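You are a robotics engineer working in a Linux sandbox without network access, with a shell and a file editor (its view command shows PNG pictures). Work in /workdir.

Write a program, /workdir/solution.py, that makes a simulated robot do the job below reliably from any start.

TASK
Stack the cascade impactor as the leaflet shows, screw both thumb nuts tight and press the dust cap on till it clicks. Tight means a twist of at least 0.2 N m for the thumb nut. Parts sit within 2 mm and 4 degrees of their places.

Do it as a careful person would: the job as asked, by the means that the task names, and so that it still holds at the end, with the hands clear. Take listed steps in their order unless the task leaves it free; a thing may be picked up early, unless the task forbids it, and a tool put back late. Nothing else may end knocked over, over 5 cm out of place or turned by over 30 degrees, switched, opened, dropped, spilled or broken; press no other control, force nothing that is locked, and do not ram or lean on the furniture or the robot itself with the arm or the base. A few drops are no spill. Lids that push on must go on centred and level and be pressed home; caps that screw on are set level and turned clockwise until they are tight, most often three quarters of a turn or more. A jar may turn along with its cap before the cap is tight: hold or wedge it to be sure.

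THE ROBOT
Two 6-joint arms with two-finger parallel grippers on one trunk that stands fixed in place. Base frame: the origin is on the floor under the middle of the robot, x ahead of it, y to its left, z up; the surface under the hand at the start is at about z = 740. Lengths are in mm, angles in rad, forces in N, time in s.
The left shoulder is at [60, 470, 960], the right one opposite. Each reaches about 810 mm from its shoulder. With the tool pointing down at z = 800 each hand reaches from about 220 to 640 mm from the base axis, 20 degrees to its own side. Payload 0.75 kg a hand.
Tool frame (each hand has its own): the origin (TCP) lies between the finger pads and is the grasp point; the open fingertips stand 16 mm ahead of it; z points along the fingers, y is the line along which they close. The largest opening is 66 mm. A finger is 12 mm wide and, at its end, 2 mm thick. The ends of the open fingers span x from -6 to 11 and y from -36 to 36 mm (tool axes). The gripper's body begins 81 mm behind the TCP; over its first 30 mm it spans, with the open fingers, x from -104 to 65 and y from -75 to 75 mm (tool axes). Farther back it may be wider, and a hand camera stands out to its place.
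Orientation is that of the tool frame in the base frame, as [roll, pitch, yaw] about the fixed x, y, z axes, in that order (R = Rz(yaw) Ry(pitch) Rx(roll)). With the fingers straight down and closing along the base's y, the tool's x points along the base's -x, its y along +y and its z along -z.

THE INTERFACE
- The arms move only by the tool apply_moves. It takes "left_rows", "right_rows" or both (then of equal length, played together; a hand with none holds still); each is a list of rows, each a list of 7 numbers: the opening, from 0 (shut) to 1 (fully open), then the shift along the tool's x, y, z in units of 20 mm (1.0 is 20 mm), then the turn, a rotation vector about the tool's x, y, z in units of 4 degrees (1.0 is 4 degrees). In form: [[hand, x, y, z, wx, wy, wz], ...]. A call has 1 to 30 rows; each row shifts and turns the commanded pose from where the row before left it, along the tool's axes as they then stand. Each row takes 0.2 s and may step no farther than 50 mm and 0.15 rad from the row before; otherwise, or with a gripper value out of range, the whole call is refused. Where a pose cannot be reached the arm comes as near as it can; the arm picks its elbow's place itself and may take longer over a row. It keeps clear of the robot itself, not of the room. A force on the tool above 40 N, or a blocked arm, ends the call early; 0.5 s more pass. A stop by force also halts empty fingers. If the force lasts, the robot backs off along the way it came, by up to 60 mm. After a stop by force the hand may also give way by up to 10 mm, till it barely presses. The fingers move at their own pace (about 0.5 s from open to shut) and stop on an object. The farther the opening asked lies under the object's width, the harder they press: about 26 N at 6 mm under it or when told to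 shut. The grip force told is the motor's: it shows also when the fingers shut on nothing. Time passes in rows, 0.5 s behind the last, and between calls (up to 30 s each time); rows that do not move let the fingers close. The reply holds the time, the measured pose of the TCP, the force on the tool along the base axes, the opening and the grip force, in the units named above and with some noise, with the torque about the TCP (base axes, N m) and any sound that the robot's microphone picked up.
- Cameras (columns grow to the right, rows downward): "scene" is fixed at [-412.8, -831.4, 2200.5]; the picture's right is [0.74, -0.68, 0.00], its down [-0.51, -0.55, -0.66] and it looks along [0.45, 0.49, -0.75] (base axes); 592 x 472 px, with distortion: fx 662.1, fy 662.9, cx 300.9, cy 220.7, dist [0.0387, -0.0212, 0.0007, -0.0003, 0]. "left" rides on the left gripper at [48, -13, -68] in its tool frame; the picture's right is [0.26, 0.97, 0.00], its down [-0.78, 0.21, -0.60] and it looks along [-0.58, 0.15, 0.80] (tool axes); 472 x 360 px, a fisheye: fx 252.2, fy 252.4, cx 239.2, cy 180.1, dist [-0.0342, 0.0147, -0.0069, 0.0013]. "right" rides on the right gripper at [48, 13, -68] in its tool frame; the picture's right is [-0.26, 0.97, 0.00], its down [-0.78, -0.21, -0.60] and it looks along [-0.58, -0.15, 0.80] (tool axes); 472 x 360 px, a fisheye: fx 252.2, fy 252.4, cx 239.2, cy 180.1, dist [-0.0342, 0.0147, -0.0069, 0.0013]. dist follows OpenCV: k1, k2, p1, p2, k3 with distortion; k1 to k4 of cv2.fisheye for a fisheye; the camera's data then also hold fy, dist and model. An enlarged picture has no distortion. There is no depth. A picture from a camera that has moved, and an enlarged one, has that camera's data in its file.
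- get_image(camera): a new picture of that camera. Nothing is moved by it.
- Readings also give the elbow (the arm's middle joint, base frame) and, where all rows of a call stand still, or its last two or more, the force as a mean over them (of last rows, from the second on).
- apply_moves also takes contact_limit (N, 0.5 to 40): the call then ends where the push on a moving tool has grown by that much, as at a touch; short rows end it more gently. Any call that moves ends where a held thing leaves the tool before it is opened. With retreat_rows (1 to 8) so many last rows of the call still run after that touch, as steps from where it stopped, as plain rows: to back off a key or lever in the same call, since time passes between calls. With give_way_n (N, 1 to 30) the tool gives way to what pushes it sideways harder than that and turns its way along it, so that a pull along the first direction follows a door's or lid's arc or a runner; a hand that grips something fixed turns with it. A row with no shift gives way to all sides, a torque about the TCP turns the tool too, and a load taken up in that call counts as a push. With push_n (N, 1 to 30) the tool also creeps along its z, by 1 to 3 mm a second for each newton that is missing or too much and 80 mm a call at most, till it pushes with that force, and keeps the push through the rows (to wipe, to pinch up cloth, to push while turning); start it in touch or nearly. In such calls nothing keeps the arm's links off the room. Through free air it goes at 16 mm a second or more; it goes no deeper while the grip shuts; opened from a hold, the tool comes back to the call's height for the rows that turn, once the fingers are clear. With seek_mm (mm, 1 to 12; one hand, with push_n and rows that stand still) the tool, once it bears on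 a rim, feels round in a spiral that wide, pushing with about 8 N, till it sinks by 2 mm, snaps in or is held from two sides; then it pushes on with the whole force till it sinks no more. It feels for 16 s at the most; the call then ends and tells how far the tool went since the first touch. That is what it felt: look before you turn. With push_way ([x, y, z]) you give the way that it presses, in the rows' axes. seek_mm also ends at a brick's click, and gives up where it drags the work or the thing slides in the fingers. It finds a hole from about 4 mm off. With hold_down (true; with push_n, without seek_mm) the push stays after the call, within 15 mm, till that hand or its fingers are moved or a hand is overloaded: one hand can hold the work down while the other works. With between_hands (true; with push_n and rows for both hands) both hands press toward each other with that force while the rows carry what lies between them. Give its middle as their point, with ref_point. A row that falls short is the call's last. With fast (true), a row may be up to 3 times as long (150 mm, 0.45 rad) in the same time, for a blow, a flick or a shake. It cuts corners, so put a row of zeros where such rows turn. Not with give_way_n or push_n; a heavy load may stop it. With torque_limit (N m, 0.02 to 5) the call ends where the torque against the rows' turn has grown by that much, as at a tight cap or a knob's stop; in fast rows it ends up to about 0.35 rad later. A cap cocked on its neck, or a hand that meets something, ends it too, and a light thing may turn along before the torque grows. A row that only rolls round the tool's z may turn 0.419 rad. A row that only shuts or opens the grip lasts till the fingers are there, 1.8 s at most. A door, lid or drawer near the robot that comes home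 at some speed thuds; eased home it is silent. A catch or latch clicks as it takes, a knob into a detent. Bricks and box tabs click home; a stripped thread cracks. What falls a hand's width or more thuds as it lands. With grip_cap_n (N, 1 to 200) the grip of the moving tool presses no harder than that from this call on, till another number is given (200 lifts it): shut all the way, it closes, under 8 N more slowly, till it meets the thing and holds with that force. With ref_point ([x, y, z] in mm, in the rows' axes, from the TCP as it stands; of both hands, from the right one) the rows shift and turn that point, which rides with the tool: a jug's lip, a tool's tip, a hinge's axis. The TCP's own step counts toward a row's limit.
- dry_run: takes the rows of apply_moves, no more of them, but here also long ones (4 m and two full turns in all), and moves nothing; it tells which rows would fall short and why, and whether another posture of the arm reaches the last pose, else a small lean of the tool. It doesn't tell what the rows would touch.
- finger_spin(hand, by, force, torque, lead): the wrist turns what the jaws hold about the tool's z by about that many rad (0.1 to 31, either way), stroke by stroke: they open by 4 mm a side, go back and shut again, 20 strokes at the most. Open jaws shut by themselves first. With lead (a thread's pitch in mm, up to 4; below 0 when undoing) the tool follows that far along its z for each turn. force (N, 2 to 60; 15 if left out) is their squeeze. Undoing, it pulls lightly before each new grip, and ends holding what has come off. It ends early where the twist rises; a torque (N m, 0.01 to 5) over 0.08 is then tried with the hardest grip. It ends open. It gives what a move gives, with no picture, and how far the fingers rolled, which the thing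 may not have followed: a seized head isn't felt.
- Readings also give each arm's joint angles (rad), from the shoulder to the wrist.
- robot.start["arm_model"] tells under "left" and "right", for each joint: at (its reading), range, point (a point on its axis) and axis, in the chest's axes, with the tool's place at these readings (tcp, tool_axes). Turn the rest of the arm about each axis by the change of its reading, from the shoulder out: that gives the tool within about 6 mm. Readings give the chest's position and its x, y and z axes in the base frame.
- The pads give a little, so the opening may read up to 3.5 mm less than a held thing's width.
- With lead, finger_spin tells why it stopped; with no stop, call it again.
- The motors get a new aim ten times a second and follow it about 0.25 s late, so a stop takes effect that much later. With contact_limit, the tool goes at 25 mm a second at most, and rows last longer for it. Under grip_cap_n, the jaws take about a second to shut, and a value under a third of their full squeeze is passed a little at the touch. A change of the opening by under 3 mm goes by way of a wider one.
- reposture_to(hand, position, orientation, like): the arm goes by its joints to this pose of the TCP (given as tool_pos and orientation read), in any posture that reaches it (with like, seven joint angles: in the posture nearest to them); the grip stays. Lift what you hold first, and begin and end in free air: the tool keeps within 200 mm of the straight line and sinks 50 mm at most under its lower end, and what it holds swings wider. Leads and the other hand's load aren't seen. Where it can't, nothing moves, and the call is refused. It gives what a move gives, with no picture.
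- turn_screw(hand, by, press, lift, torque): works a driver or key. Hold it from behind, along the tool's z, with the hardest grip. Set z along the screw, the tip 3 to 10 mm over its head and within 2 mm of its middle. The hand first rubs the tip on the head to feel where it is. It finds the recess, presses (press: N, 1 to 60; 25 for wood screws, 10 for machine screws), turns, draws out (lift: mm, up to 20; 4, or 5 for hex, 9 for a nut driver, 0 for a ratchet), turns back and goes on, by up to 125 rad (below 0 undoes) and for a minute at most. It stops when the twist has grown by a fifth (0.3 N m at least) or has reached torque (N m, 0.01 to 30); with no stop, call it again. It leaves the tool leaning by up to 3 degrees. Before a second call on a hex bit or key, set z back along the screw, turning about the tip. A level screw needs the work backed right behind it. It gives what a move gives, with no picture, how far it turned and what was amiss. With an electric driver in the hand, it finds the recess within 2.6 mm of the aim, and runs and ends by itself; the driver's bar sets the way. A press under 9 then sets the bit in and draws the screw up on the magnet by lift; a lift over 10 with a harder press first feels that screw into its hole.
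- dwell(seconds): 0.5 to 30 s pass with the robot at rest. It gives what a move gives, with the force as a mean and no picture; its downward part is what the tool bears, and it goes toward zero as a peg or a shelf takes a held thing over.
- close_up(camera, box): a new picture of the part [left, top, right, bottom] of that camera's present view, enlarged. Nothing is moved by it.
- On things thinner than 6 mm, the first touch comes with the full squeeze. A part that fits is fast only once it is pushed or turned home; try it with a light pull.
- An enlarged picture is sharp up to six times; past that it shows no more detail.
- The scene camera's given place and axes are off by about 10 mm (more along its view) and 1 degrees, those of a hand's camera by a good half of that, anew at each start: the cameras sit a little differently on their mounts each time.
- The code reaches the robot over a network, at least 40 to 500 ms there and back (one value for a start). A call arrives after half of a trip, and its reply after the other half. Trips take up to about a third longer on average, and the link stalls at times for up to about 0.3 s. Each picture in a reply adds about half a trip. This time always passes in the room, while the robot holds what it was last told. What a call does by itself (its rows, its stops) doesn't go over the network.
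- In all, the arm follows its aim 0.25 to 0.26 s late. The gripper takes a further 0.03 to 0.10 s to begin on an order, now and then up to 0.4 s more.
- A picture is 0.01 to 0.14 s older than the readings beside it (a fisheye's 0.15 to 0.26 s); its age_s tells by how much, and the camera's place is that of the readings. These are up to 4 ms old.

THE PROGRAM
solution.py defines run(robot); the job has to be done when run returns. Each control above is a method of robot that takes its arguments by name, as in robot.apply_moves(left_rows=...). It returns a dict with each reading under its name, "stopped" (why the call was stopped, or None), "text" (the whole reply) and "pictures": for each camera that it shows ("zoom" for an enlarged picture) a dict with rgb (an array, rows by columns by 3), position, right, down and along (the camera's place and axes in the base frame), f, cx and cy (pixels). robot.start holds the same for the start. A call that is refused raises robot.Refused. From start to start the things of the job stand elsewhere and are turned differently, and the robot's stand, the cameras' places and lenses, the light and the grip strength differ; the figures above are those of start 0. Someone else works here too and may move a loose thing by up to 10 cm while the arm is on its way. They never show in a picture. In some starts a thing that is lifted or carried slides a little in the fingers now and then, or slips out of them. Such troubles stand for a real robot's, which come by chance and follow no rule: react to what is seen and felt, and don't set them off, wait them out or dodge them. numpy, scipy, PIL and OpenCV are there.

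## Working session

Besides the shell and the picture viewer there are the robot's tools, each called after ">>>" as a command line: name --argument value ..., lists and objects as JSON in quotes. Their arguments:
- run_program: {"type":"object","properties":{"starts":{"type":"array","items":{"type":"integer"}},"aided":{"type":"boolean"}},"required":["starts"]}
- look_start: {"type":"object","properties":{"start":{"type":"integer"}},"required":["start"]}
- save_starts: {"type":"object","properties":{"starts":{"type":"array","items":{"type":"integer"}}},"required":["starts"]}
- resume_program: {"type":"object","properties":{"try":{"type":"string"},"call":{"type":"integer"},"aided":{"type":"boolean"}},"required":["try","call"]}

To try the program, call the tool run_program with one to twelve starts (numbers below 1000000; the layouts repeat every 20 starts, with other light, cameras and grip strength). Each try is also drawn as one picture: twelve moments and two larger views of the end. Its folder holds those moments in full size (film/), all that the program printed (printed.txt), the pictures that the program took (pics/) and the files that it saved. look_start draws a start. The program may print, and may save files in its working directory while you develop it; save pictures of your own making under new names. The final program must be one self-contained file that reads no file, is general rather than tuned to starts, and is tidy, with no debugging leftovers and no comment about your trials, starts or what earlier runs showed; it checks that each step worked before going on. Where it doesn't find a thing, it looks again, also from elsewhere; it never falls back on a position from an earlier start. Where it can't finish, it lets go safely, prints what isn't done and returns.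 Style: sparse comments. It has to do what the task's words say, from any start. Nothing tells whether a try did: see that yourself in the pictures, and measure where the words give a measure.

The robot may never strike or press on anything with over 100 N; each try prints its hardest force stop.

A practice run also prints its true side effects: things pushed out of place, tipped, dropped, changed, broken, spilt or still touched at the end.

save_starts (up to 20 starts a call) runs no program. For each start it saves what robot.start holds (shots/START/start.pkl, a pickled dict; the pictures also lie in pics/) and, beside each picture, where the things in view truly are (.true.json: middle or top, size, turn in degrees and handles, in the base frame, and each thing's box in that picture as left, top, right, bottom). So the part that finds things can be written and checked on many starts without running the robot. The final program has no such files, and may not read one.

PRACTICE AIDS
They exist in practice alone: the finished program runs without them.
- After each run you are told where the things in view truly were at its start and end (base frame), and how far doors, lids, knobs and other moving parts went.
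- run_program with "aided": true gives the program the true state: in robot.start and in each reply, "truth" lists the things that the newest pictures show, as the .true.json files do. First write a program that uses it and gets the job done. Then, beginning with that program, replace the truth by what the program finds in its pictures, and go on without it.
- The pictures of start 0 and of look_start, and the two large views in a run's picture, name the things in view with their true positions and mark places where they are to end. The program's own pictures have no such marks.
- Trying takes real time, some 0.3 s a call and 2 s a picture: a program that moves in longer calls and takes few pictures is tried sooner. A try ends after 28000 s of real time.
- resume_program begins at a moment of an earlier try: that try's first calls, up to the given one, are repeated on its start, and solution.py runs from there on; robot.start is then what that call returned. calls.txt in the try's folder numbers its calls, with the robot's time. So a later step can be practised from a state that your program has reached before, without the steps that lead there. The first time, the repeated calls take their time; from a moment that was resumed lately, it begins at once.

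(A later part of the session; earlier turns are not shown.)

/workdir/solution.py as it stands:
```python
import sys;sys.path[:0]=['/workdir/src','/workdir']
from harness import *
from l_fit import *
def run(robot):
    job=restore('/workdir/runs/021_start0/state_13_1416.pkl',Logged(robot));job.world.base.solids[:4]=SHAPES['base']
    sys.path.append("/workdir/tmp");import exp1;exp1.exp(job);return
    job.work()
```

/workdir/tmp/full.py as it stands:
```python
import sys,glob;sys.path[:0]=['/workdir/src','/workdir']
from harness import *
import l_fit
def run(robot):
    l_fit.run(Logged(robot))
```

```bash
cd /workdir && cp tmp/full.py solution.py
```

```text
(no output)
```

>>> run_program --starts '[2,3,5,7,10,11,13,14,15,16,18,19]' --aided true

```text
start 2: the program ran to its end; ended at 1595 s after 818 calls; force stops 0; side effects: none; picture: runs/024_start2/film.png
truly, at the start (base frame, mm): impactor base middle [378.0, 24.0, 834.0], turned -153.0 degrees; filter holder middle [210.0, -167.0, 748.0], turned -61.0 degrees; collection plate middle [233.0, -289.0, 748.0], turned -90.0 degrees; jet stage middle [359.0, 392.0, 749.0], turned -70.0 degrees; collection plate middle [366.0, 300.0, 748.0], turned -166.0 degrees; jet stage middle [377.0, -346.0, 749.0], turned -100.0 degrees; collection plate middle [343.0, 196.0, 748.0], turned -93.0 degrees; jet stage middle [276.0, 325.0, 749.0], turned 89.0 degrees; collection plate middle [235.0, 184.0, 748.0], turned 152.0 degrees; jet stage middle [333.0, -159.0, 749.0], turned 44.0 degrees; inlet cone middle [491.0, 274.0, 767.0], turned 176.0 degrees; yoke bar middle [234.0, 67.0, 744.0], turned 62.0 degrees; thumb nut middle [378.0, -238.0, 747.0], turned -138.0 degrees; thumb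 nut middle [444.0, -242.0, 747.0], turned -144.0 degrees; dust cap middle [277.0, -87.0, 748.0], turned -70.0 degrees; leaflet middle [533.0, 20.0, 888.0], turned -90.0 degrees
truly, at the end (base frame, mm): impactor base middle [377.0, 27.0, 834.0], turned -158.0 degrees; filter holder middle [377.0, 26.0, 783.0], turned 172.0 degrees; collection plate middle [377.0, 26.0, 869.0], turned -138.0 degrees; jet stage middle [377.0, 25.0, 806.0], turned -59.0 degrees; collection plate middle [377.0, 25.0, 819.0], turned -143.0 degrees; jet stage middle [377.0, 25.0, 831.0], turned 53.0 degrees; collection plate middle [377.0, 26.0, 844.0], turned -70.0 degrees; jet stage middle [376.0, 26.0, 856.0], turned 128.0 degrees; collection plate middle [377.0, 26.0, 794.0], turned -146.0 degrees; jet stage middle [377.0, 26.0, 881.0], turned 35.0 degrees; inlet cone middle [377.0, 26.0, 913.0], turned 162.0 degrees; yoke bar middle [377.0, 26.0, 913.0], turned 22.0 degrees; thumb nut middle [332.0, 9.0, 925.0], turned -109.0 degrees; thumb nut middle [421.0, 45.0, 925.0], turned -123.0 degrees; dust cap middle [376.0, 26.0, 938.0], turned -49.0 degrees; impinger head middle [272.0, 770.0, 803.0], turned -90.0 degrees
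The impactor is stacked, both nuts are tight and the cap is on.

start 3: the program ran to its end; ended at 2008 s after 893 calls; force stops 0; side effects: none; picture: runs/024_start3/film.png
truly, at the start (base frame, mm): impactor base middle [434.0, -97.0, 834.0], turned -90.0 degrees; filter holder middle [401.0, -299.0, 748.0], turned -162.0 degrees; collection plate middle [428.0, 25.0, 748.0], turned -83.0 degrees; jet stage middle [537.0, 185.0, 749.0], turned -93.0 degrees; collection plate middle [332.0, -30.0, 748.0], turned -97.0 degrees; jet stage middle [366.0, -460.0, 749.0], turned 37.0 degrees; collection plate middle [431.0, 161.0, 748.0], turned -117.0 degrees; jet stage middle [306.0, 269.0, 749.0], turned 5.0 degrees; collection plate middle [258.0, 61.0, 748.0], turned -5.0 degrees; jet stage middle [313.0, -179.0, 749.0], turned -157.0 degrees; inlet cone middle [296.0, 146.0, 767.0], turned 85.0 degrees; yoke bar middle [254.0, -51.0, 744.0], turned -85.0 degrees; thumb nut middle [542.0, -340.0, 747.0], turned -9.0 degrees; thumb nut middle [336.0, -251.0, 747.0], turned 65.0 degrees; dust cap middle [487.0, -236.0, 748.0], turned -110.0 degrees; leaflet middle [586.0, -81.0, 888.0], turned -89.0 degrees
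truly, at the end (base frame, mm): impactor base middle [432.0, -94.0, 834.0], turned -90.0 degrees; filter holder middle [432.0, -94.0, 783.0], turned -103.0 degrees; collection plate middle [433.0, -94.0, 794.0], turned -83.0 degrees; jet stage middle [433.0, -94.0, 806.0], turned -102.0 degrees; collection plate middle [433.0, -95.0, 843.0], turned -67.0 degrees; jet stage middle [433.0, -95.0, 831.0], turned 98.0 degrees; collection plate middle [433.0, -95.0, 819.0], turned -172.0 degrees; jet stage middle [433.0, -94.0, 856.0], turned -49.0 degrees; collection plate middle [433.0, -94.0, 868.0], turned -43.0 degrees; jet stage middle [433.0, -94.0, 881.0], turned -85.0 degrees; inlet cone middle [433.0, -93.0, 913.0], turned -6.0 degrees; yoke bar middle [432.0, -93.0, 913.0], turned -91.0 degrees; thumb nut middle [432.0, -46.0, 925.0], turned -95.0 degrees; thumb nut middle [432.0, -142.0, 925.0], turned 55.0 degrees; dust cap middle [433.0, -93.0, 938.0], turned -90.0 degrees
Setback: the fingers missed the thumb nut
The impactor is stacked, both nuts are tight and the cap is on.

start 5: the program ran to its end; ended at 1721 s after 874 calls; force stops 0; side effects: none; picture: runs/024_start5/film.png
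truly, at the start (base frame, mm): impactor base middle [497.0, -2.0, 834.0], turned -99.0 degrees; filter holder middle [517.0, -155.0, 748.0], turned -103.0 degrees; collection plate middle [332.0, -165.0, 748.0], turned 16.0 degrees; jet stage middle [540.0, 382.0, 749.0], turned 95.0 degrees; collection plate middle [511.0, 275.0, 748.0], turned 114.0 degrees; jet stage middle [403.0, -270.0, 749.0], turned -24.0 degrees; collection plate middle [385.0, -85.0, 748.0], turned -16.0 degrees; jet stage middle [432.0, 378.0, 749.0], turned -173.0 degrees; collection plate middle [342.0, 234.0, 748.0], turned 49.0 degrees; jet stage middle [317.0, -303.0, 749.0], turned 48.0 degrees; inlet cone middle [529.0, 166.0, 767.0], turned 77.0 degrees; yoke bar middle [359.0, 72.0, 744.0], turned 27.0 degrees; thumb nut middle [406.0, -355.0, 747.0], turned 160.0 degrees; thumb nut middle [422.0, -165.0, 747.0], turned -12.0 degrees; dust cap middle [476.0, -322.0, 748.0], turned 96.0 degrees; leaflet middle [640.0, 0.0, 888.0], turned -90.0 degrees
truly, at the end (base frame, mm): impactor base middle [505.0, 0.0, 834.0], turned -105.0 degrees; filter holder middle [505.0, 0.0, 783.0], turned -108.0 degrees; collection plate middle [506.0, -1.0, 844.0], turned 71.0 degrees; jet stage middle [506.0, 0.0, 806.0], turned 51.0 degrees; collection plate middle [506.0, -1.0, 819.0], turned 70.0 degrees; jet stage middle [506.0, -1.0, 831.0], turned 34.0 degrees; collection plate middle [505.0, 0.0, 794.0], turned 12.0 degrees; jet stage middle [505.0, 0.0, 856.0], turned 101.0 degrees; collection plate middle [505.0, 0.0, 869.0], turned -25.0 degrees; jet stage middle [505.0, -1.0, 881.0], turned 114.0 degrees; inlet cone middle [504.0, -1.0, 913.0], turned 53.0 degrees; yoke bar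 middle [504.0, 0.0, 913.0], turned 75.0 degrees; thumb nut middle [517.0, 47.0, 925.0], turned 169.0 degrees; thumb nut middle [492.0, -46.0, 925.0], turned -32.0 degrees; dust cap middle [504.0, -1.0, 938.0], turned 162.0 degrees; head stand middle [285.0, 770.0, 788.0], turned 0.0 degrees
The impactor is stacked, both nuts are tight and the cap is on.

start 7: the program ran to its end; ended at 1984 s after 882 calls; force stops 0; side effects: none; picture: runs/024_start7/film.png
truly, at the start (base frame, mm): impactor base middle [422.0, 72.0, 834.0], turned -9.0 degrees; filter holder middle [405.0, -168.0, 748.0], turned -96.0 degrees; collection plate middle [449.0, -53.0, 748.0], turned -163.0 degrees; jet stage middle [426.0, 292.0, 749.0], turned 49.0 degrees; collection plate middle [455.0, 396.0, 748.0], turned -30.0 degrees; jet stage middle [412.0, -285.0, 749.0], turned 165.0 degrees; collection plate middle [353.0, 419.0, 748.0], turned -87.0 degrees; jet stage middle [420.0, 209.0, 749.0], turned -173.0 degrees; collection plate middle [345.0, 213.0, 748.0], turned 170.0 degrees; jet stage middle [509.0, -257.0, 749.0], turned 41.0 degrees; inlet cone middle [281.0, 296.0, 767.0], turned -127.0 degrees; yoke bar middle [252.0, 95.0, 744.0], turned -93.0 degrees; thumb nut middle [342.0, -184.0, 747.0], turned -125.0 degrees; thumb nut middle [274.0, -227.0, 747.0], turned -143.0 degrees; dust cap middle [372.0, -76.0, 748.0], turned 70.0 degrees; leaflet middle [574.0, 94.0, 888.0], turned -90.0 degrees
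truly, at the end (base frame, mm): impactor base middle [428.0, 67.0, 834.0], turned -3.0 degrees; filter holder middle [428.0, 67.0, 783.0], turned -139.0 degrees; collection plate middle [428.0, 66.0, 819.0], turned -165.0 degrees; jet stage middle [428.0, 66.0, 806.0], turned 50.0 degrees; collection plate middle [428.0, 66.0, 794.0], turned -35.0 degrees; jet stage middle [428.0, 66.0, 831.0], turned 135.0 degrees; collection plate middle [428.0, 66.0, 844.0], turned -70.0 degrees; jet stage middle [427.0, 67.0, 856.0], turned -175.0 degrees; collection plate middle [427.0, 67.0, 869.0], turned -155.0 degrees; jet stage middle [427.0, 67.0, 881.0], turned 69.0 degrees; inlet cone middle [427.0, 67.0, 913.0], turned -92.0 degrees; yoke bar middle [428.0, 67.0, 913.0], turned -4.0 degrees; thumb nut middle [476.0, 64.0, 925.0], turned -110.0 degrees; thumb nut middle [380.0, 69.0, 925.0], turned 123.0 degrees; dust cap middle [427.0, 67.0, 938.0], turned 87.0 degrees; leaflet middle [574.0, 94.0, 888.0], turned -90.0 degrees
Setback: the fingers missed the thumb nut
Setback: the base is not where it was
The impactor is stacked, both nuts are tight and the cap is on.

start 10: the program ran to its end; ended at 1557 s after 810 calls; force stops 0; side effects: none; picture: runs/024_start10/film.png
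truly, at the start (base frame, mm): impactor base middle [460.0, -80.0, 834.0], turned -90.0 degrees; filter holder middle [320.0, -382.0, 748.0], turned 110.0 degrees; collection plate middle [505.0, -200.0, 748.0], turned 161.0 degrees; jet stage middle [614.0, 262.0, 749.0], turned -31.0 degrees; collection plate middle [441.0, 154.0, 748.0], turned -95.0 degrees; jet stage middle [332.0, -223.0, 749.0], turned -9.0 degrees; collection plate middle [504.0, 64.0, 748.0], turned -144.0 degrees; jet stage middle [311.0, 193.0, 749.0], turned 169.0 degrees; collection plate middle [451.0, 255.0, 748.0], turned -118.0 degrees; jet stage middle [493.0, -348.0, 749.0], turned -115.0 degrees; inlet cone middle [569.0, 144.0, 767.0], turned 89.0 degrees; yoke bar middle [326.0, -1.0, 744.0], turned 133.0 degrees; thumb nut middle [360.0, -302.0, 747.0], turned 76.0 degrees; thumb nut middle [343.0, -125.0, 747.0], turned 70.0 degrees; dust cap middle [429.0, -409.0, 748.0], turned 132.0 degrees; leaflet middle [624.0, -133.0, 888.0], turned -92.0 degrees
truly, at the end (base frame, mm): impactor base middle [457.0, -78.0, 834.0], turned -92.0 degrees; filter holder middle [458.0, -78.0, 783.0], turned 179.0 degrees; collection plate middle [458.0, -79.0, 869.0], turned 149.0 degrees; jet stage middle [458.0, -78.0, 806.0], turned -60.0 degrees; collection plate middle [458.0, -79.0, 794.0], turned -153.0 degrees; jet stage middle [459.0, -78.0, 831.0], turned 50.0 degrees; collection plate middle [459.0, -78.0, 819.0], turned -151.0 degrees; jet stage middle [459.0, -79.0, 856.0], turned 83.0 degrees; collection plate middle [459.0, -79.0, 844.0], turned 175.0 degrees; jet stage middle [458.0, -79.0, 881.0], turned -77.0 degrees; inlet cone middle [457.0, -79.0, 913.0], turned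 67.0 degrees; yoke bar middle [458.0, -78.0, 913.0], turned 88.0 degrees; thumb nut middle [459.0, -30.0, 925.0], turned -17.0 degrees; thumb nut middle [456.0, -126.0, 925.0], turned 10.0 degrees; dust cap middle [457.0, -79.0, 938.0], turned -120.0 degrees; head stand middle [285.0, 670.0, 788.0], turned 0.0 degrees
Setback: the inlet cone does not go in
The impactor is stacked, both nuts are tight and the cap is on.

start 11: the program ran to its end; ended at 1384 s after 634 calls; force stops 0; side effects: none; picture: runs/024_start11/film.png
truly, at the start (base frame, mm): impactor base middle [393.0, -24.0, 834.0], turned -71.0 degrees; filter holder middle [420.0, -346.0, 748.0], turned 27.0 degrees; collection plate middle [461.0, -164.0, 748.0], turned 71.0 degrees; jet stage middle [281.0, 342.0, 749.0], turned 134.0 degrees; collection plate middle [314.0, 229.0, 748.0], turned 177.0 degrees; jet stage middle [302.0, -179.0, 749.0], turned -111.0 degrees; collection plate middle [275.0, 140.0, 748.0], turned 116.0 degrees; jet stage middle [580.0, 258.0, 749.0], turned 139.0 degrees; collection plate middle [371.0, 123.0, 748.0], turned 112.0 degrees; jet stage middle [521.0, -281.0, 749.0], turned -92.0 degrees; inlet cone middle [467.0, 134.0, 767.0], turned -87.0 degrees; yoke bar middle [263.0, 24.0, 744.0], turned 84.0 degrees; thumb nut middle [592.0, -300.0, 747.0], turned 115.0 degrees; thumb nut middle [425.0, -238.0, 747.0], turned 24.0 degrees; dust cap middle [257.0, -332.0, 748.0], turned 165.0 degrees; leaflet middle [583.0, -30.0, 888.0], turned -90.0 degrees
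truly, at the end (base frame, mm): impactor base middle [385.0, -24.0, 834.0], turned -77.0 degrees; filter holder middle [385.0, -25.0, 783.0], turned 70.0 degrees; collection plate middle [386.0, -25.0, 794.0], turned 88.0 degrees; jet stage middle [386.0, -25.0, 806.0], turned 28.0 degrees; collection plate middle [385.0, -25.0, 843.0], turned 96.0 degrees; jet stage middle [385.0, -25.0, 831.0], turned -19.0 degrees; collection plate middle [385.0, -25.0, 868.0], turned 37.0 degrees; jet stage middle [385.0, -25.0, 856.0], turned 79.0 degrees; collection plate middle [385.0, -26.0, 819.0], turned 95.0 degrees; jet stage middle [385.0, -25.0, 881.0], turned -29.0 degrees; inlet cone middle [385.0, -24.0, 913.0], turned -102.0 degrees; yoke bar middle [385.0, -24.0, 913.0], turned 103.0 degrees; thumb nut middle [592.0, -300.0, 747.0], turned 115.0 degrees; thumb nut middle [396.0, -71.0, 925.0], turned -113.0 degrees; dust cap middle [257.0, -332.0, 748.0], turned 165.0 degrees
Setback: right arm: stopped in row 10 (right hand): the held thing left the tool; the commanded pose is now the measured one
Setback: the fingers missed the thumb nut
Setback: the thumb nut is not where it was
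Setback: the thumb nut is not where it was
Setback: the thumb nut is not where it was
Setback: the thumb nut is not where it was
Setback: the thumb nut is not where it was
Not done: thumb nut, thumb nut, dust cap.

start 13: the program ran to its end; ended at 1639 s after 757 calls; force stops 0; side effects: none; picture: runs/024_start13/film.png
truly, at the start (base frame, mm): impactor base middle [410.0, 20.0, 834.0], turned -90.0 degrees; filter holder middle [447.0, -222.0, 748.0], turned 15.0 degrees; collection plate middle [335.0, -272.0, 748.0], turned 35.0 degrees; jet stage middle [529.0, 314.0, 749.0], turned -139.0 degrees; collection plate middle [418.0, 238.0, 748.0], turned -135.0 degrees; jet stage middle [285.0, -121.0, 749.0], turned 81.0 degrees; collection plate middle [391.0, 157.0, 748.0], turned 6.0 degrees; jet stage middle [282.0, 240.0, 749.0], turned 23.0 degrees; collection plate middle [369.0, 333.0, 748.0], turned -74.0 degrees; jet stage middle [440.0, -105.0, 749.0], turned 164.0 degrees; inlet cone middle [462.0, 154.0, 767.0], turned -99.0 degrees; yoke bar middle [292.0, 11.0, 744.0], turned -59.0 degrees; thumb nut middle [488.0, -11.0, 747.0], turned -38.0 degrees; thumb nut middle [380.0, -134.0, 747.0], turned 88.0 degrees; dust cap middle [313.0, -346.0, 748.0], turned -77.0 degrees; leaflet middle [583.0, 20.0, 888.0], turned -90.0 degrees
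truly, at the end (base frame, mm): impactor base middle [432.0, 27.0, 834.0], turned -81.0 degrees; filter holder middle [432.0, 27.0, 783.0], turned 44.0 degrees; collection plate middle [431.0, 29.0, 843.0], turned 112.0 degrees; jet stage middle [432.0, 28.0, 806.0], turned -150.0 degrees; collection plate middle [431.0, 28.0, 819.0], turned -165.0 degrees; jet stage middle [431.0, 29.0, 831.0], turned 170.0 degrees; collection plate middle [432.0, 28.0, 794.0], turned -5.0 degrees; jet stage middle [431.0, 29.0, 856.0], turned -60.0 degrees; collection plate middle [432.0, 29.0, 868.0], turned -117.0 degrees; jet stage middle [432.0, 28.0, 881.0], turned 172.0 degrees; inlet cone middle [432.0, 28.0, 913.0], turned -88.0 degrees; yoke bar middle [432.0, 27.0, 913.0], turned -81.0 degrees; thumb nut middle [417.0, -82.0, 747.0], turned -79.0 degrees; thumb nut middle [439.0, -21.0, 925.0], turned 123.0 degrees; dust cap middle [313.0, -346.0, 748.0], turned -77.0 degrees
Setback: the thumb nut is not where it was
Setback: the thumb nut is not where it was
Setback: no free way for the left arm
Setback: no free way for the left arm
Setback: no free way for the left arm
Setback: no free way for the left arm
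Setback: no free way for the left arm
Setback: no free way for the left arm
Not done: thumb nut, dust cap.

start 14: the program ran to its end; ended at 2000 s after 830 calls; force stops 0; side effects: none; picture: runs/024_start14/film.png
truly, at the start (base frame, mm): impactor base middle [404.0, 26.0, 834.0], turned -56.0 degrees; filter holder middle [537.0, -419.0, 748.0], turned 146.0 degrees; collection plate middle [445.0, -219.0, 748.0], turned 2.0 degrees; jet stage middle [538.0, 175.0, 749.0], turned 171.0 degrees; collection plate middle [414.0, 166.0, 748.0], turned 102.0 degrees; jet stage middle [417.0, -317.0, 749.0], turned 36.0 degrees; collection plate middle [247.0, 61.0, 748.0], turned -8.0 degrees; jet stage middle [291.0, 248.0, 749.0], turned -130.0 degrees; collection plate middle [305.0, 156.0, 748.0], turned -102.0 degrees; jet stage middle [286.0, -259.0, 749.0], turned 28.0 degrees; inlet cone middle [492.0, 256.0, 767.0], turned -41.0 degrees; yoke bar middle [295.0, -80.0, 744.0], turned -90.0 degrees; thumb nut middle [241.0, -45.0, 747.0], turned 17.0 degrees; thumb nut middle [347.0, -126.0, 747.0], turned 58.0 degrees; dust cap middle [424.0, -92.0, 748.0], turned -164.0 degrees; leaflet middle [583.0, -80.0, 888.0], turned -90.0 degrees
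truly, at the end (base frame, mm): impactor base middle [409.0, 37.0, 834.0], turned -73.0 degrees; filter holder middle [409.0, 37.0, 783.0], turned -158.0 degrees; collection plate middle [409.0, 37.0, 794.0], turned 30.0 degrees; jet stage middle [409.0, 37.0, 806.0], turned 112.0 degrees; collection plate middle [409.0, 37.0, 843.0], turned 104.0 degrees; jet stage middle [409.0, 37.0, 831.0], turned 95.0 degrees; collection plate middle [409.0, 37.0, 868.0], turned -91.0 degrees; jet stage middle [409.0, 38.0, 856.0], turned 163.0 degrees; collection plate middle [409.0, 37.0, 819.0], turned -154.0 degrees; jet stage middle [409.0, 37.0, 881.0], turned 127.0 degrees; inlet cone middle [409.0, 37.0, 913.0], turned -73.0 degrees; yoke bar middle [410.0, 37.0, 913.0], turned -73.0 degrees; thumb nut middle [241.0, -45.0, 747.0], turned 17.0 degrees; thumb nut middle [424.0, -9.0, 925.0], turned 36.0 degrees; dust cap middle [424.0, -92.0, 748.0], turned -164.0 degrees; head stand middle [235.0, 670.0, 788.0], turned 0.0 degrees
Setback: the filter holder is not where it was
Setback: the base is not where it was
Setback: the thumb nut is not seen on its stud
Setback: the thumb nut is not seen on its stud
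Setback: the fingers missed the thumb nut
Setback: the thumb nut is not seen on its stud
Setback: the thumb nut is not seen on its stud
Setback: the thumb nut is not seen on its stud
Not done: thumb nut, thumb nut, dust cap.

start 15: the program ran to its end; ended at 1903 s after 861 calls; force stops 0; side effects: none; picture: runs/024_start15/film.png
truly, at the start (base frame, mm): impactor base middle [454.0, -31.0, 834.0], turned -74.0 degrees; filter holder middle [418.0, -176.0, 748.0], turned 36.0 degrees; collection plate middle [618.0, -303.0, 748.0], turned -169.0 degrees; jet stage middle [517.0, 243.0, 749.0], turned 86.0 degrees; collection plate middle [493.0, 379.0, 748.0], turned -14.0 degrees; jet stage middle [311.0, -66.0, 749.0], turned 65.0 degrees; collection plate middle [396.0, 388.0, 748.0], turned 87.0 degrees; jet stage middle [413.0, 259.0, 749.0], turned 30.0 degrees; collection plate middle [328.0, 195.0, 748.0], turned -127.0 degrees; jet stage middle [480.0, -282.0, 749.0], turned 52.0 degrees; inlet cone middle [582.0, 349.0, 767.0], turned -93.0 degrees; yoke bar middle [337.0, 51.0, 744.0], turned 92.0 degrees; thumb nut middle [625.0, -212.0, 747.0], turned -30.0 degrees; thumb nut middle [406.0, -263.0, 747.0], turned -140.0 degrees; dust cap middle [431.0, 102.0, 748.0], turned -99.0 degrees; leaflet middle [634.0, 51.0, 888.0], turned -90.0 degrees
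truly, at the end (base frame, mm): impactor base middle [458.0, -28.0, 834.0], turned -80.0 degrees; filter holder middle [458.0, -29.0, 783.0], turned 67.0 degrees; collection plate middle [458.0, -29.0, 794.0], turned -130.0 degrees; jet stage middle [459.0, -29.0, 806.0], turned 40.0 degrees; collection plate middle [459.0, -30.0, 819.0], turned -89.0 degrees; jet stage middle [459.0, -30.0, 831.0], turned 105.0 degrees; collection plate middle [459.0, -31.0, 843.0], turned 42.0 degrees; jet stage middle [458.0, -31.0, 856.0], turned -24.0 degrees; collection plate middle [458.0, -30.0, 868.0], turned 170.0 degrees; jet stage middle [458.0, -30.0, 881.0], turned 95.0 degrees; inlet cone middle [458.0, -29.0, 913.0], turned -116.0 degrees; yoke bar middle [458.0, -28.0, 913.0], turned 100.0 degrees; thumb nut middle [449.0, 19.0, 925.0], turned -79.0 degrees; thumb nut middle [466.0, -76.0, 925.0], turned -111.0 degrees; dust cap middle [458.0, -29.0, 938.0], turned -69.0 degrees; impinger head middle [314.0, 770.0, 803.0], turned 90.0 degrees
The impactor is stacked, both nuts are tight and the cap is on.

start 16: the program ran to its end; ended at 223 s after 96 calls; force stops 8, the hardest at 55 N; side effects: ci plate4 is still touched; impactor leaflet is still touched; picture: runs/024_start16/film.png
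truly, at the start (base frame, mm): impactor base middle [423.0, -100.0, 834.0], turned 22.0 degrees; filter holder middle [476.0, -244.0, 748.0], turned -119.0 degrees; collection plate middle [442.0, 34.0, 748.0], turned -27.0 degrees; jet stage middle [610.0, 294.0, 749.0], turned 56.0 degrees; collection plate middle [464.0, 393.0, 748.0], turned -57.0 degrees; jet stage middle [298.0, -208.0, 749.0], turned 178.0 degrees; collection plate middle [482.0, 172.0, 748.0], turned -27.0 degrees; jet stage middle [375.0, 355.0, 749.0], turned 55.0 degrees; collection plate middle [318.0, 249.0, 748.0], turned 165.0 degrees; jet stage middle [419.0, -326.0, 749.0], turned -74.0 degrees; inlet cone middle [467.0, 266.0, 767.0], turned -31.0 degrees; yoke bar middle [354.0, 123.0, 744.0], turned 66.0 degrees; thumb nut middle [560.0, -295.0, 747.0], turned 62.0 degrees; thumb nut middle [318.0, -295.0, 747.0], turned 120.0 degrees; dust cap middle [292.0, -10.0, 748.0], turned -59.0 degrees; leaflet middle [619.0, -42.0, 888.0], turned -86.0 degrees
truly, at the end (base frame, mm): impactor base middle [423.0, -100.0, 834.0], turned 22.0 degrees; filter holder middle [424.0, -99.0, 783.0], turned -127.0 degrees; collection plate middle [593.0, -50.0, 864.0], turned 43.0 degrees; jet stage middle [610.0, 294.0, 749.0], turned 56.0 degrees; collection plate middle [464.0, 393.0, 748.0], turned -57.0 degrees; jet stage middle [298.0, -208.0, 749.0], turned 178.0 degrees; collection plate middle [482.0, 172.0, 748.0], turned -27.0 degrees; jet stage middle [375.0, 355.0, 749.0], turned 55.0 degrees; collection plate middle [318.0, 249.0, 748.0], turned 165.0 degrees; jet stage middle [419.0, -326.0, 749.0], turned -74.0 degrees; inlet cone middle [467.0, 266.0, 767.0], turned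 -31.0 degrees; yoke bar middle [354.0, 123.0, 744.0], turned 66.0 degrees; thumb nut middle [560.0, -295.0, 747.0], turned 62.0 degrees; thumb nut middle [318.0, -295.0, 747.0], turned 120.0 degrees; dust cap middle [292.0, -10.0, 748.0], turned -59.0 degrees; leaflet middle [662.0, -35.0, 894.0], turned -90.0 degrees
Setback: right arm: stopped in row 6 (right hand): the force on the tool passed its limit at 44 N (the readings are from after the stop); the commanded pose is now the measured one
Setback: right arm: stopped in row 7 (right hand): the force on the tool passed its limit at 51 N (the readings are from after the stop); the commanded pose is now the measured one
Setback: right arm: stopped in row 8 (right hand): the force on the tool passed its limit at 50 N (the readings are from after the stop); the commanded pose is now the measured one
Setback: right arm: stopped in row 7 (right hand): the force on the tool passed its limit at 55 N (the readings are from after the stop); the commanded pose is now the measured one
Setback: right arm: stopped in row 8 (right hand): the force on the tool passed its limit at 52 N (the readings are from after the stop); the commanded pose is now the measured one
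Setback: right arm: stopped in row 8 (right hand): the force on the tool passed its limit at 54 N (the readings are from after the stop); the commanded pose is now the measured one
Setback: right arm: stopped in row 8 (right hand): the force on the tool passed its limit at 53 N (the readings are from after the stop); the commanded pose is now the measured one
right arm: stopped in row 7 (right hand): the force on the tool passed its limit at 53 N (the readings are from after the stop); the commanded pose is now the measured one
Not done: collection plate, blue stage, collection plate, green stage, collection plate, yellow stage, collection plate, red stage, inlet cone, yoke bar, thumb nut, thumb nut, dust cap.

start 18: the program ran to its end; ended at 1807 s after 992 calls; force stops 0; side effects: none; picture: runs/024_start18/film.png
truly, at the start (base frame, mm): impactor base middle [517.0, 1.0, 834.0], turned -87.0 degrees; filter holder middle [451.0, -358.0, 748.0], turned 164.0 degrees; collection plate middle [529.0, -340.0, 748.0], turned -18.0 degrees; jet stage middle [538.0, 128.0, 749.0], turned -36.0 degrees; collection plate middle [539.0, 393.0, 748.0], turned -98.0 degrees; jet stage middle [473.0, -122.0, 749.0], turned -44.0 degrees; collection plate middle [371.0, 168.0, 748.0], turned 81.0 degrees; jet stage middle [358.0, 309.0, 749.0], turned 90.0 degrees; collection plate middle [452.0, 215.0, 748.0], turned 15.0 degrees; jet stage middle [563.0, -190.0, 749.0], turned 58.0 degrees; inlet cone middle [578.0, 309.0, 767.0], turned -175.0 degrees; yoke bar middle [394.0, 48.0, 744.0], turned -111.0 degrees; thumb nut middle [361.0, -152.0, 747.0], turned 155.0 degrees; thumb nut middle [340.0, -285.0, 747.0], turned 158.0 degrees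; dust cap middle [454.0, -198.0, 748.0], turned -89.0 degrees; leaflet middle [683.0, 20.0, 888.0], turned -90.0 degrees
truly, at the end (base frame, mm): impactor base middle [523.0, 5.0, 834.0], turned -100.0 degrees; filter holder middle [523.0, 5.0, 783.0], turned -144.0 degrees; collection plate middle [524.0, 3.0, 844.0], turned 11.0 degrees; jet stage middle [524.0, 4.0, 806.0], turned -48.0 degrees; collection plate middle [523.0, 4.0, 869.0], turned -149.0 degrees; jet stage middle [524.0, 3.0, 831.0], turned -51.0 degrees; collection plate middle [523.0, 4.0, 794.0], turned 15.0 degrees; jet stage middle [523.0, 3.0, 856.0], turned 8.0 degrees; collection plate middle [524.0, 3.0, 819.0], turned -35.0 degrees; jet stage middle [523.0, 4.0, 881.0], turned 69.0 degrees; inlet cone middle [522.0, 5.0, 913.0], turned 137.0 degrees; yoke bar middle [522.0, 5.0, 913.0], turned -100.0 degrees; thumb nut middle [515.0, -42.0, 925.0], turned 159.0 degrees; thumb nut middle [531.0, 52.0, 925.0], turned 170.0 degrees; dust cap middle [522.0, 5.0, 938.0], turned -49.0 degrees
The impactor is stacked, both nuts are tight and the cap is on.

start 19: the program ran to its end; ended at 1968 s after 935 calls; force stops 0; side effects: none; picture: runs/024_start19/film.png
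truly, at the start (base frame, mm): impactor base middle [434.0, -11.0, 834.0], turned -86.0 degrees; filter holder middle [503.0, -318.0, 748.0], turned -158.0 degrees; collection plate middle [351.0, -288.0, 748.0], turned -140.0 degrees; jet stage middle [631.0, 298.0, 749.0], turned 56.0 degrees; collection plate middle [385.0, 299.0, 748.0], turned 31.0 degrees; jet stage middle [495.0, -161.0, 749.0], turned 157.0 degrees; collection plate middle [536.0, 311.0, 748.0], turned 71.0 degrees; jet stage middle [480.0, 117.0, 749.0], turned 169.0 degrees; collection plate middle [404.0, 207.0, 748.0], turned -52.0 degrees; jet stage middle [375.0, -145.0, 749.0], turned 96.0 degrees; inlet cone middle [499.0, 224.0, 767.0], turned -144.0 degrees; yoke bar middle [319.0, 18.0, 744.0], turned -95.0 degrees; thumb nut middle [303.0, -120.0, 747.0], turned 81.0 degrees; thumb nut middle [291.0, -198.0, 747.0], turned 24.0 degrees; dust cap middle [513.0, 28.0, 748.0], turned 3.0 degrees; leaflet middle [633.0, 20.0, 888.0], turned -90.0 degrees
truly, at the end (base frame, mm): impactor base middle [462.0, -23.0, 834.0], turned -91.0 degrees; filter holder middle [462.0, -23.0, 783.0], turned -107.0 degrees; collection plate middle [463.0, -21.0, 844.0], turned -77.0 degrees; jet stage middle [463.0, -22.0, 806.0], turned -48.0 degrees; collection plate middle [463.0, -21.0, 819.0], turned -34.0 degrees; jet stage middle [463.0, -21.0, 831.0], turned 165.0 degrees; collection plate middle [463.0, -21.0, 869.0], turned 51.0 degrees; jet stage middle [463.0, -21.0, 856.0], turned 173.0 degrees; collection plate middle [463.0, -22.0, 794.0], turned -96.0 degrees; jet stage middle [463.0, -22.0, 881.0], turned 124.0 degrees; inlet cone middle [463.0, -22.0, 913.0], turned -176.0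 degrees; yoke bar middle [463.0, -23.0, 913.0], turned -91.0 degrees; thumb nut middle [462.0, -71.0, 925.0], turned 90.0 degrees; thumb nut middle [463.0, 25.0, 925.0], turned 8.0 degrees; dust cap middle [463.0, -22.0, 938.0], turned 14.0 degrees
Setback: the filter holder is not where it was
Setback: the fingers missed the thumb nut
Setback: the dust cap is not where it was
The impactor is stacked, both nuts are tight and the cap is on.
```

```bash
cd /workdir; wc -l src/*; ls runs | tail -15
```

```text
      0 src/__pycache__
     33 src/a_geom.py
     49 src/b_cam.py
     65 src/c_kin.py
    182 src/d_shapes.py
    125 src/e_fit.py
    118 src/f_colour.py
    303 src/g_world.py
    146 src/h_arm.py
     99 src/i_plan.py
    247 src/j_hand.py
    230 src/k_job.py
    309 src/l_fit.py
   1906 total
021_start6
022_start0
023_start0
024_start10
024_start11
024_start13
024_start14
024_start15
024_start16
024_start18
024_start19
024_start2
024_start3
024_start5
024_start7wc: src/__pycache__: Is a directory
```

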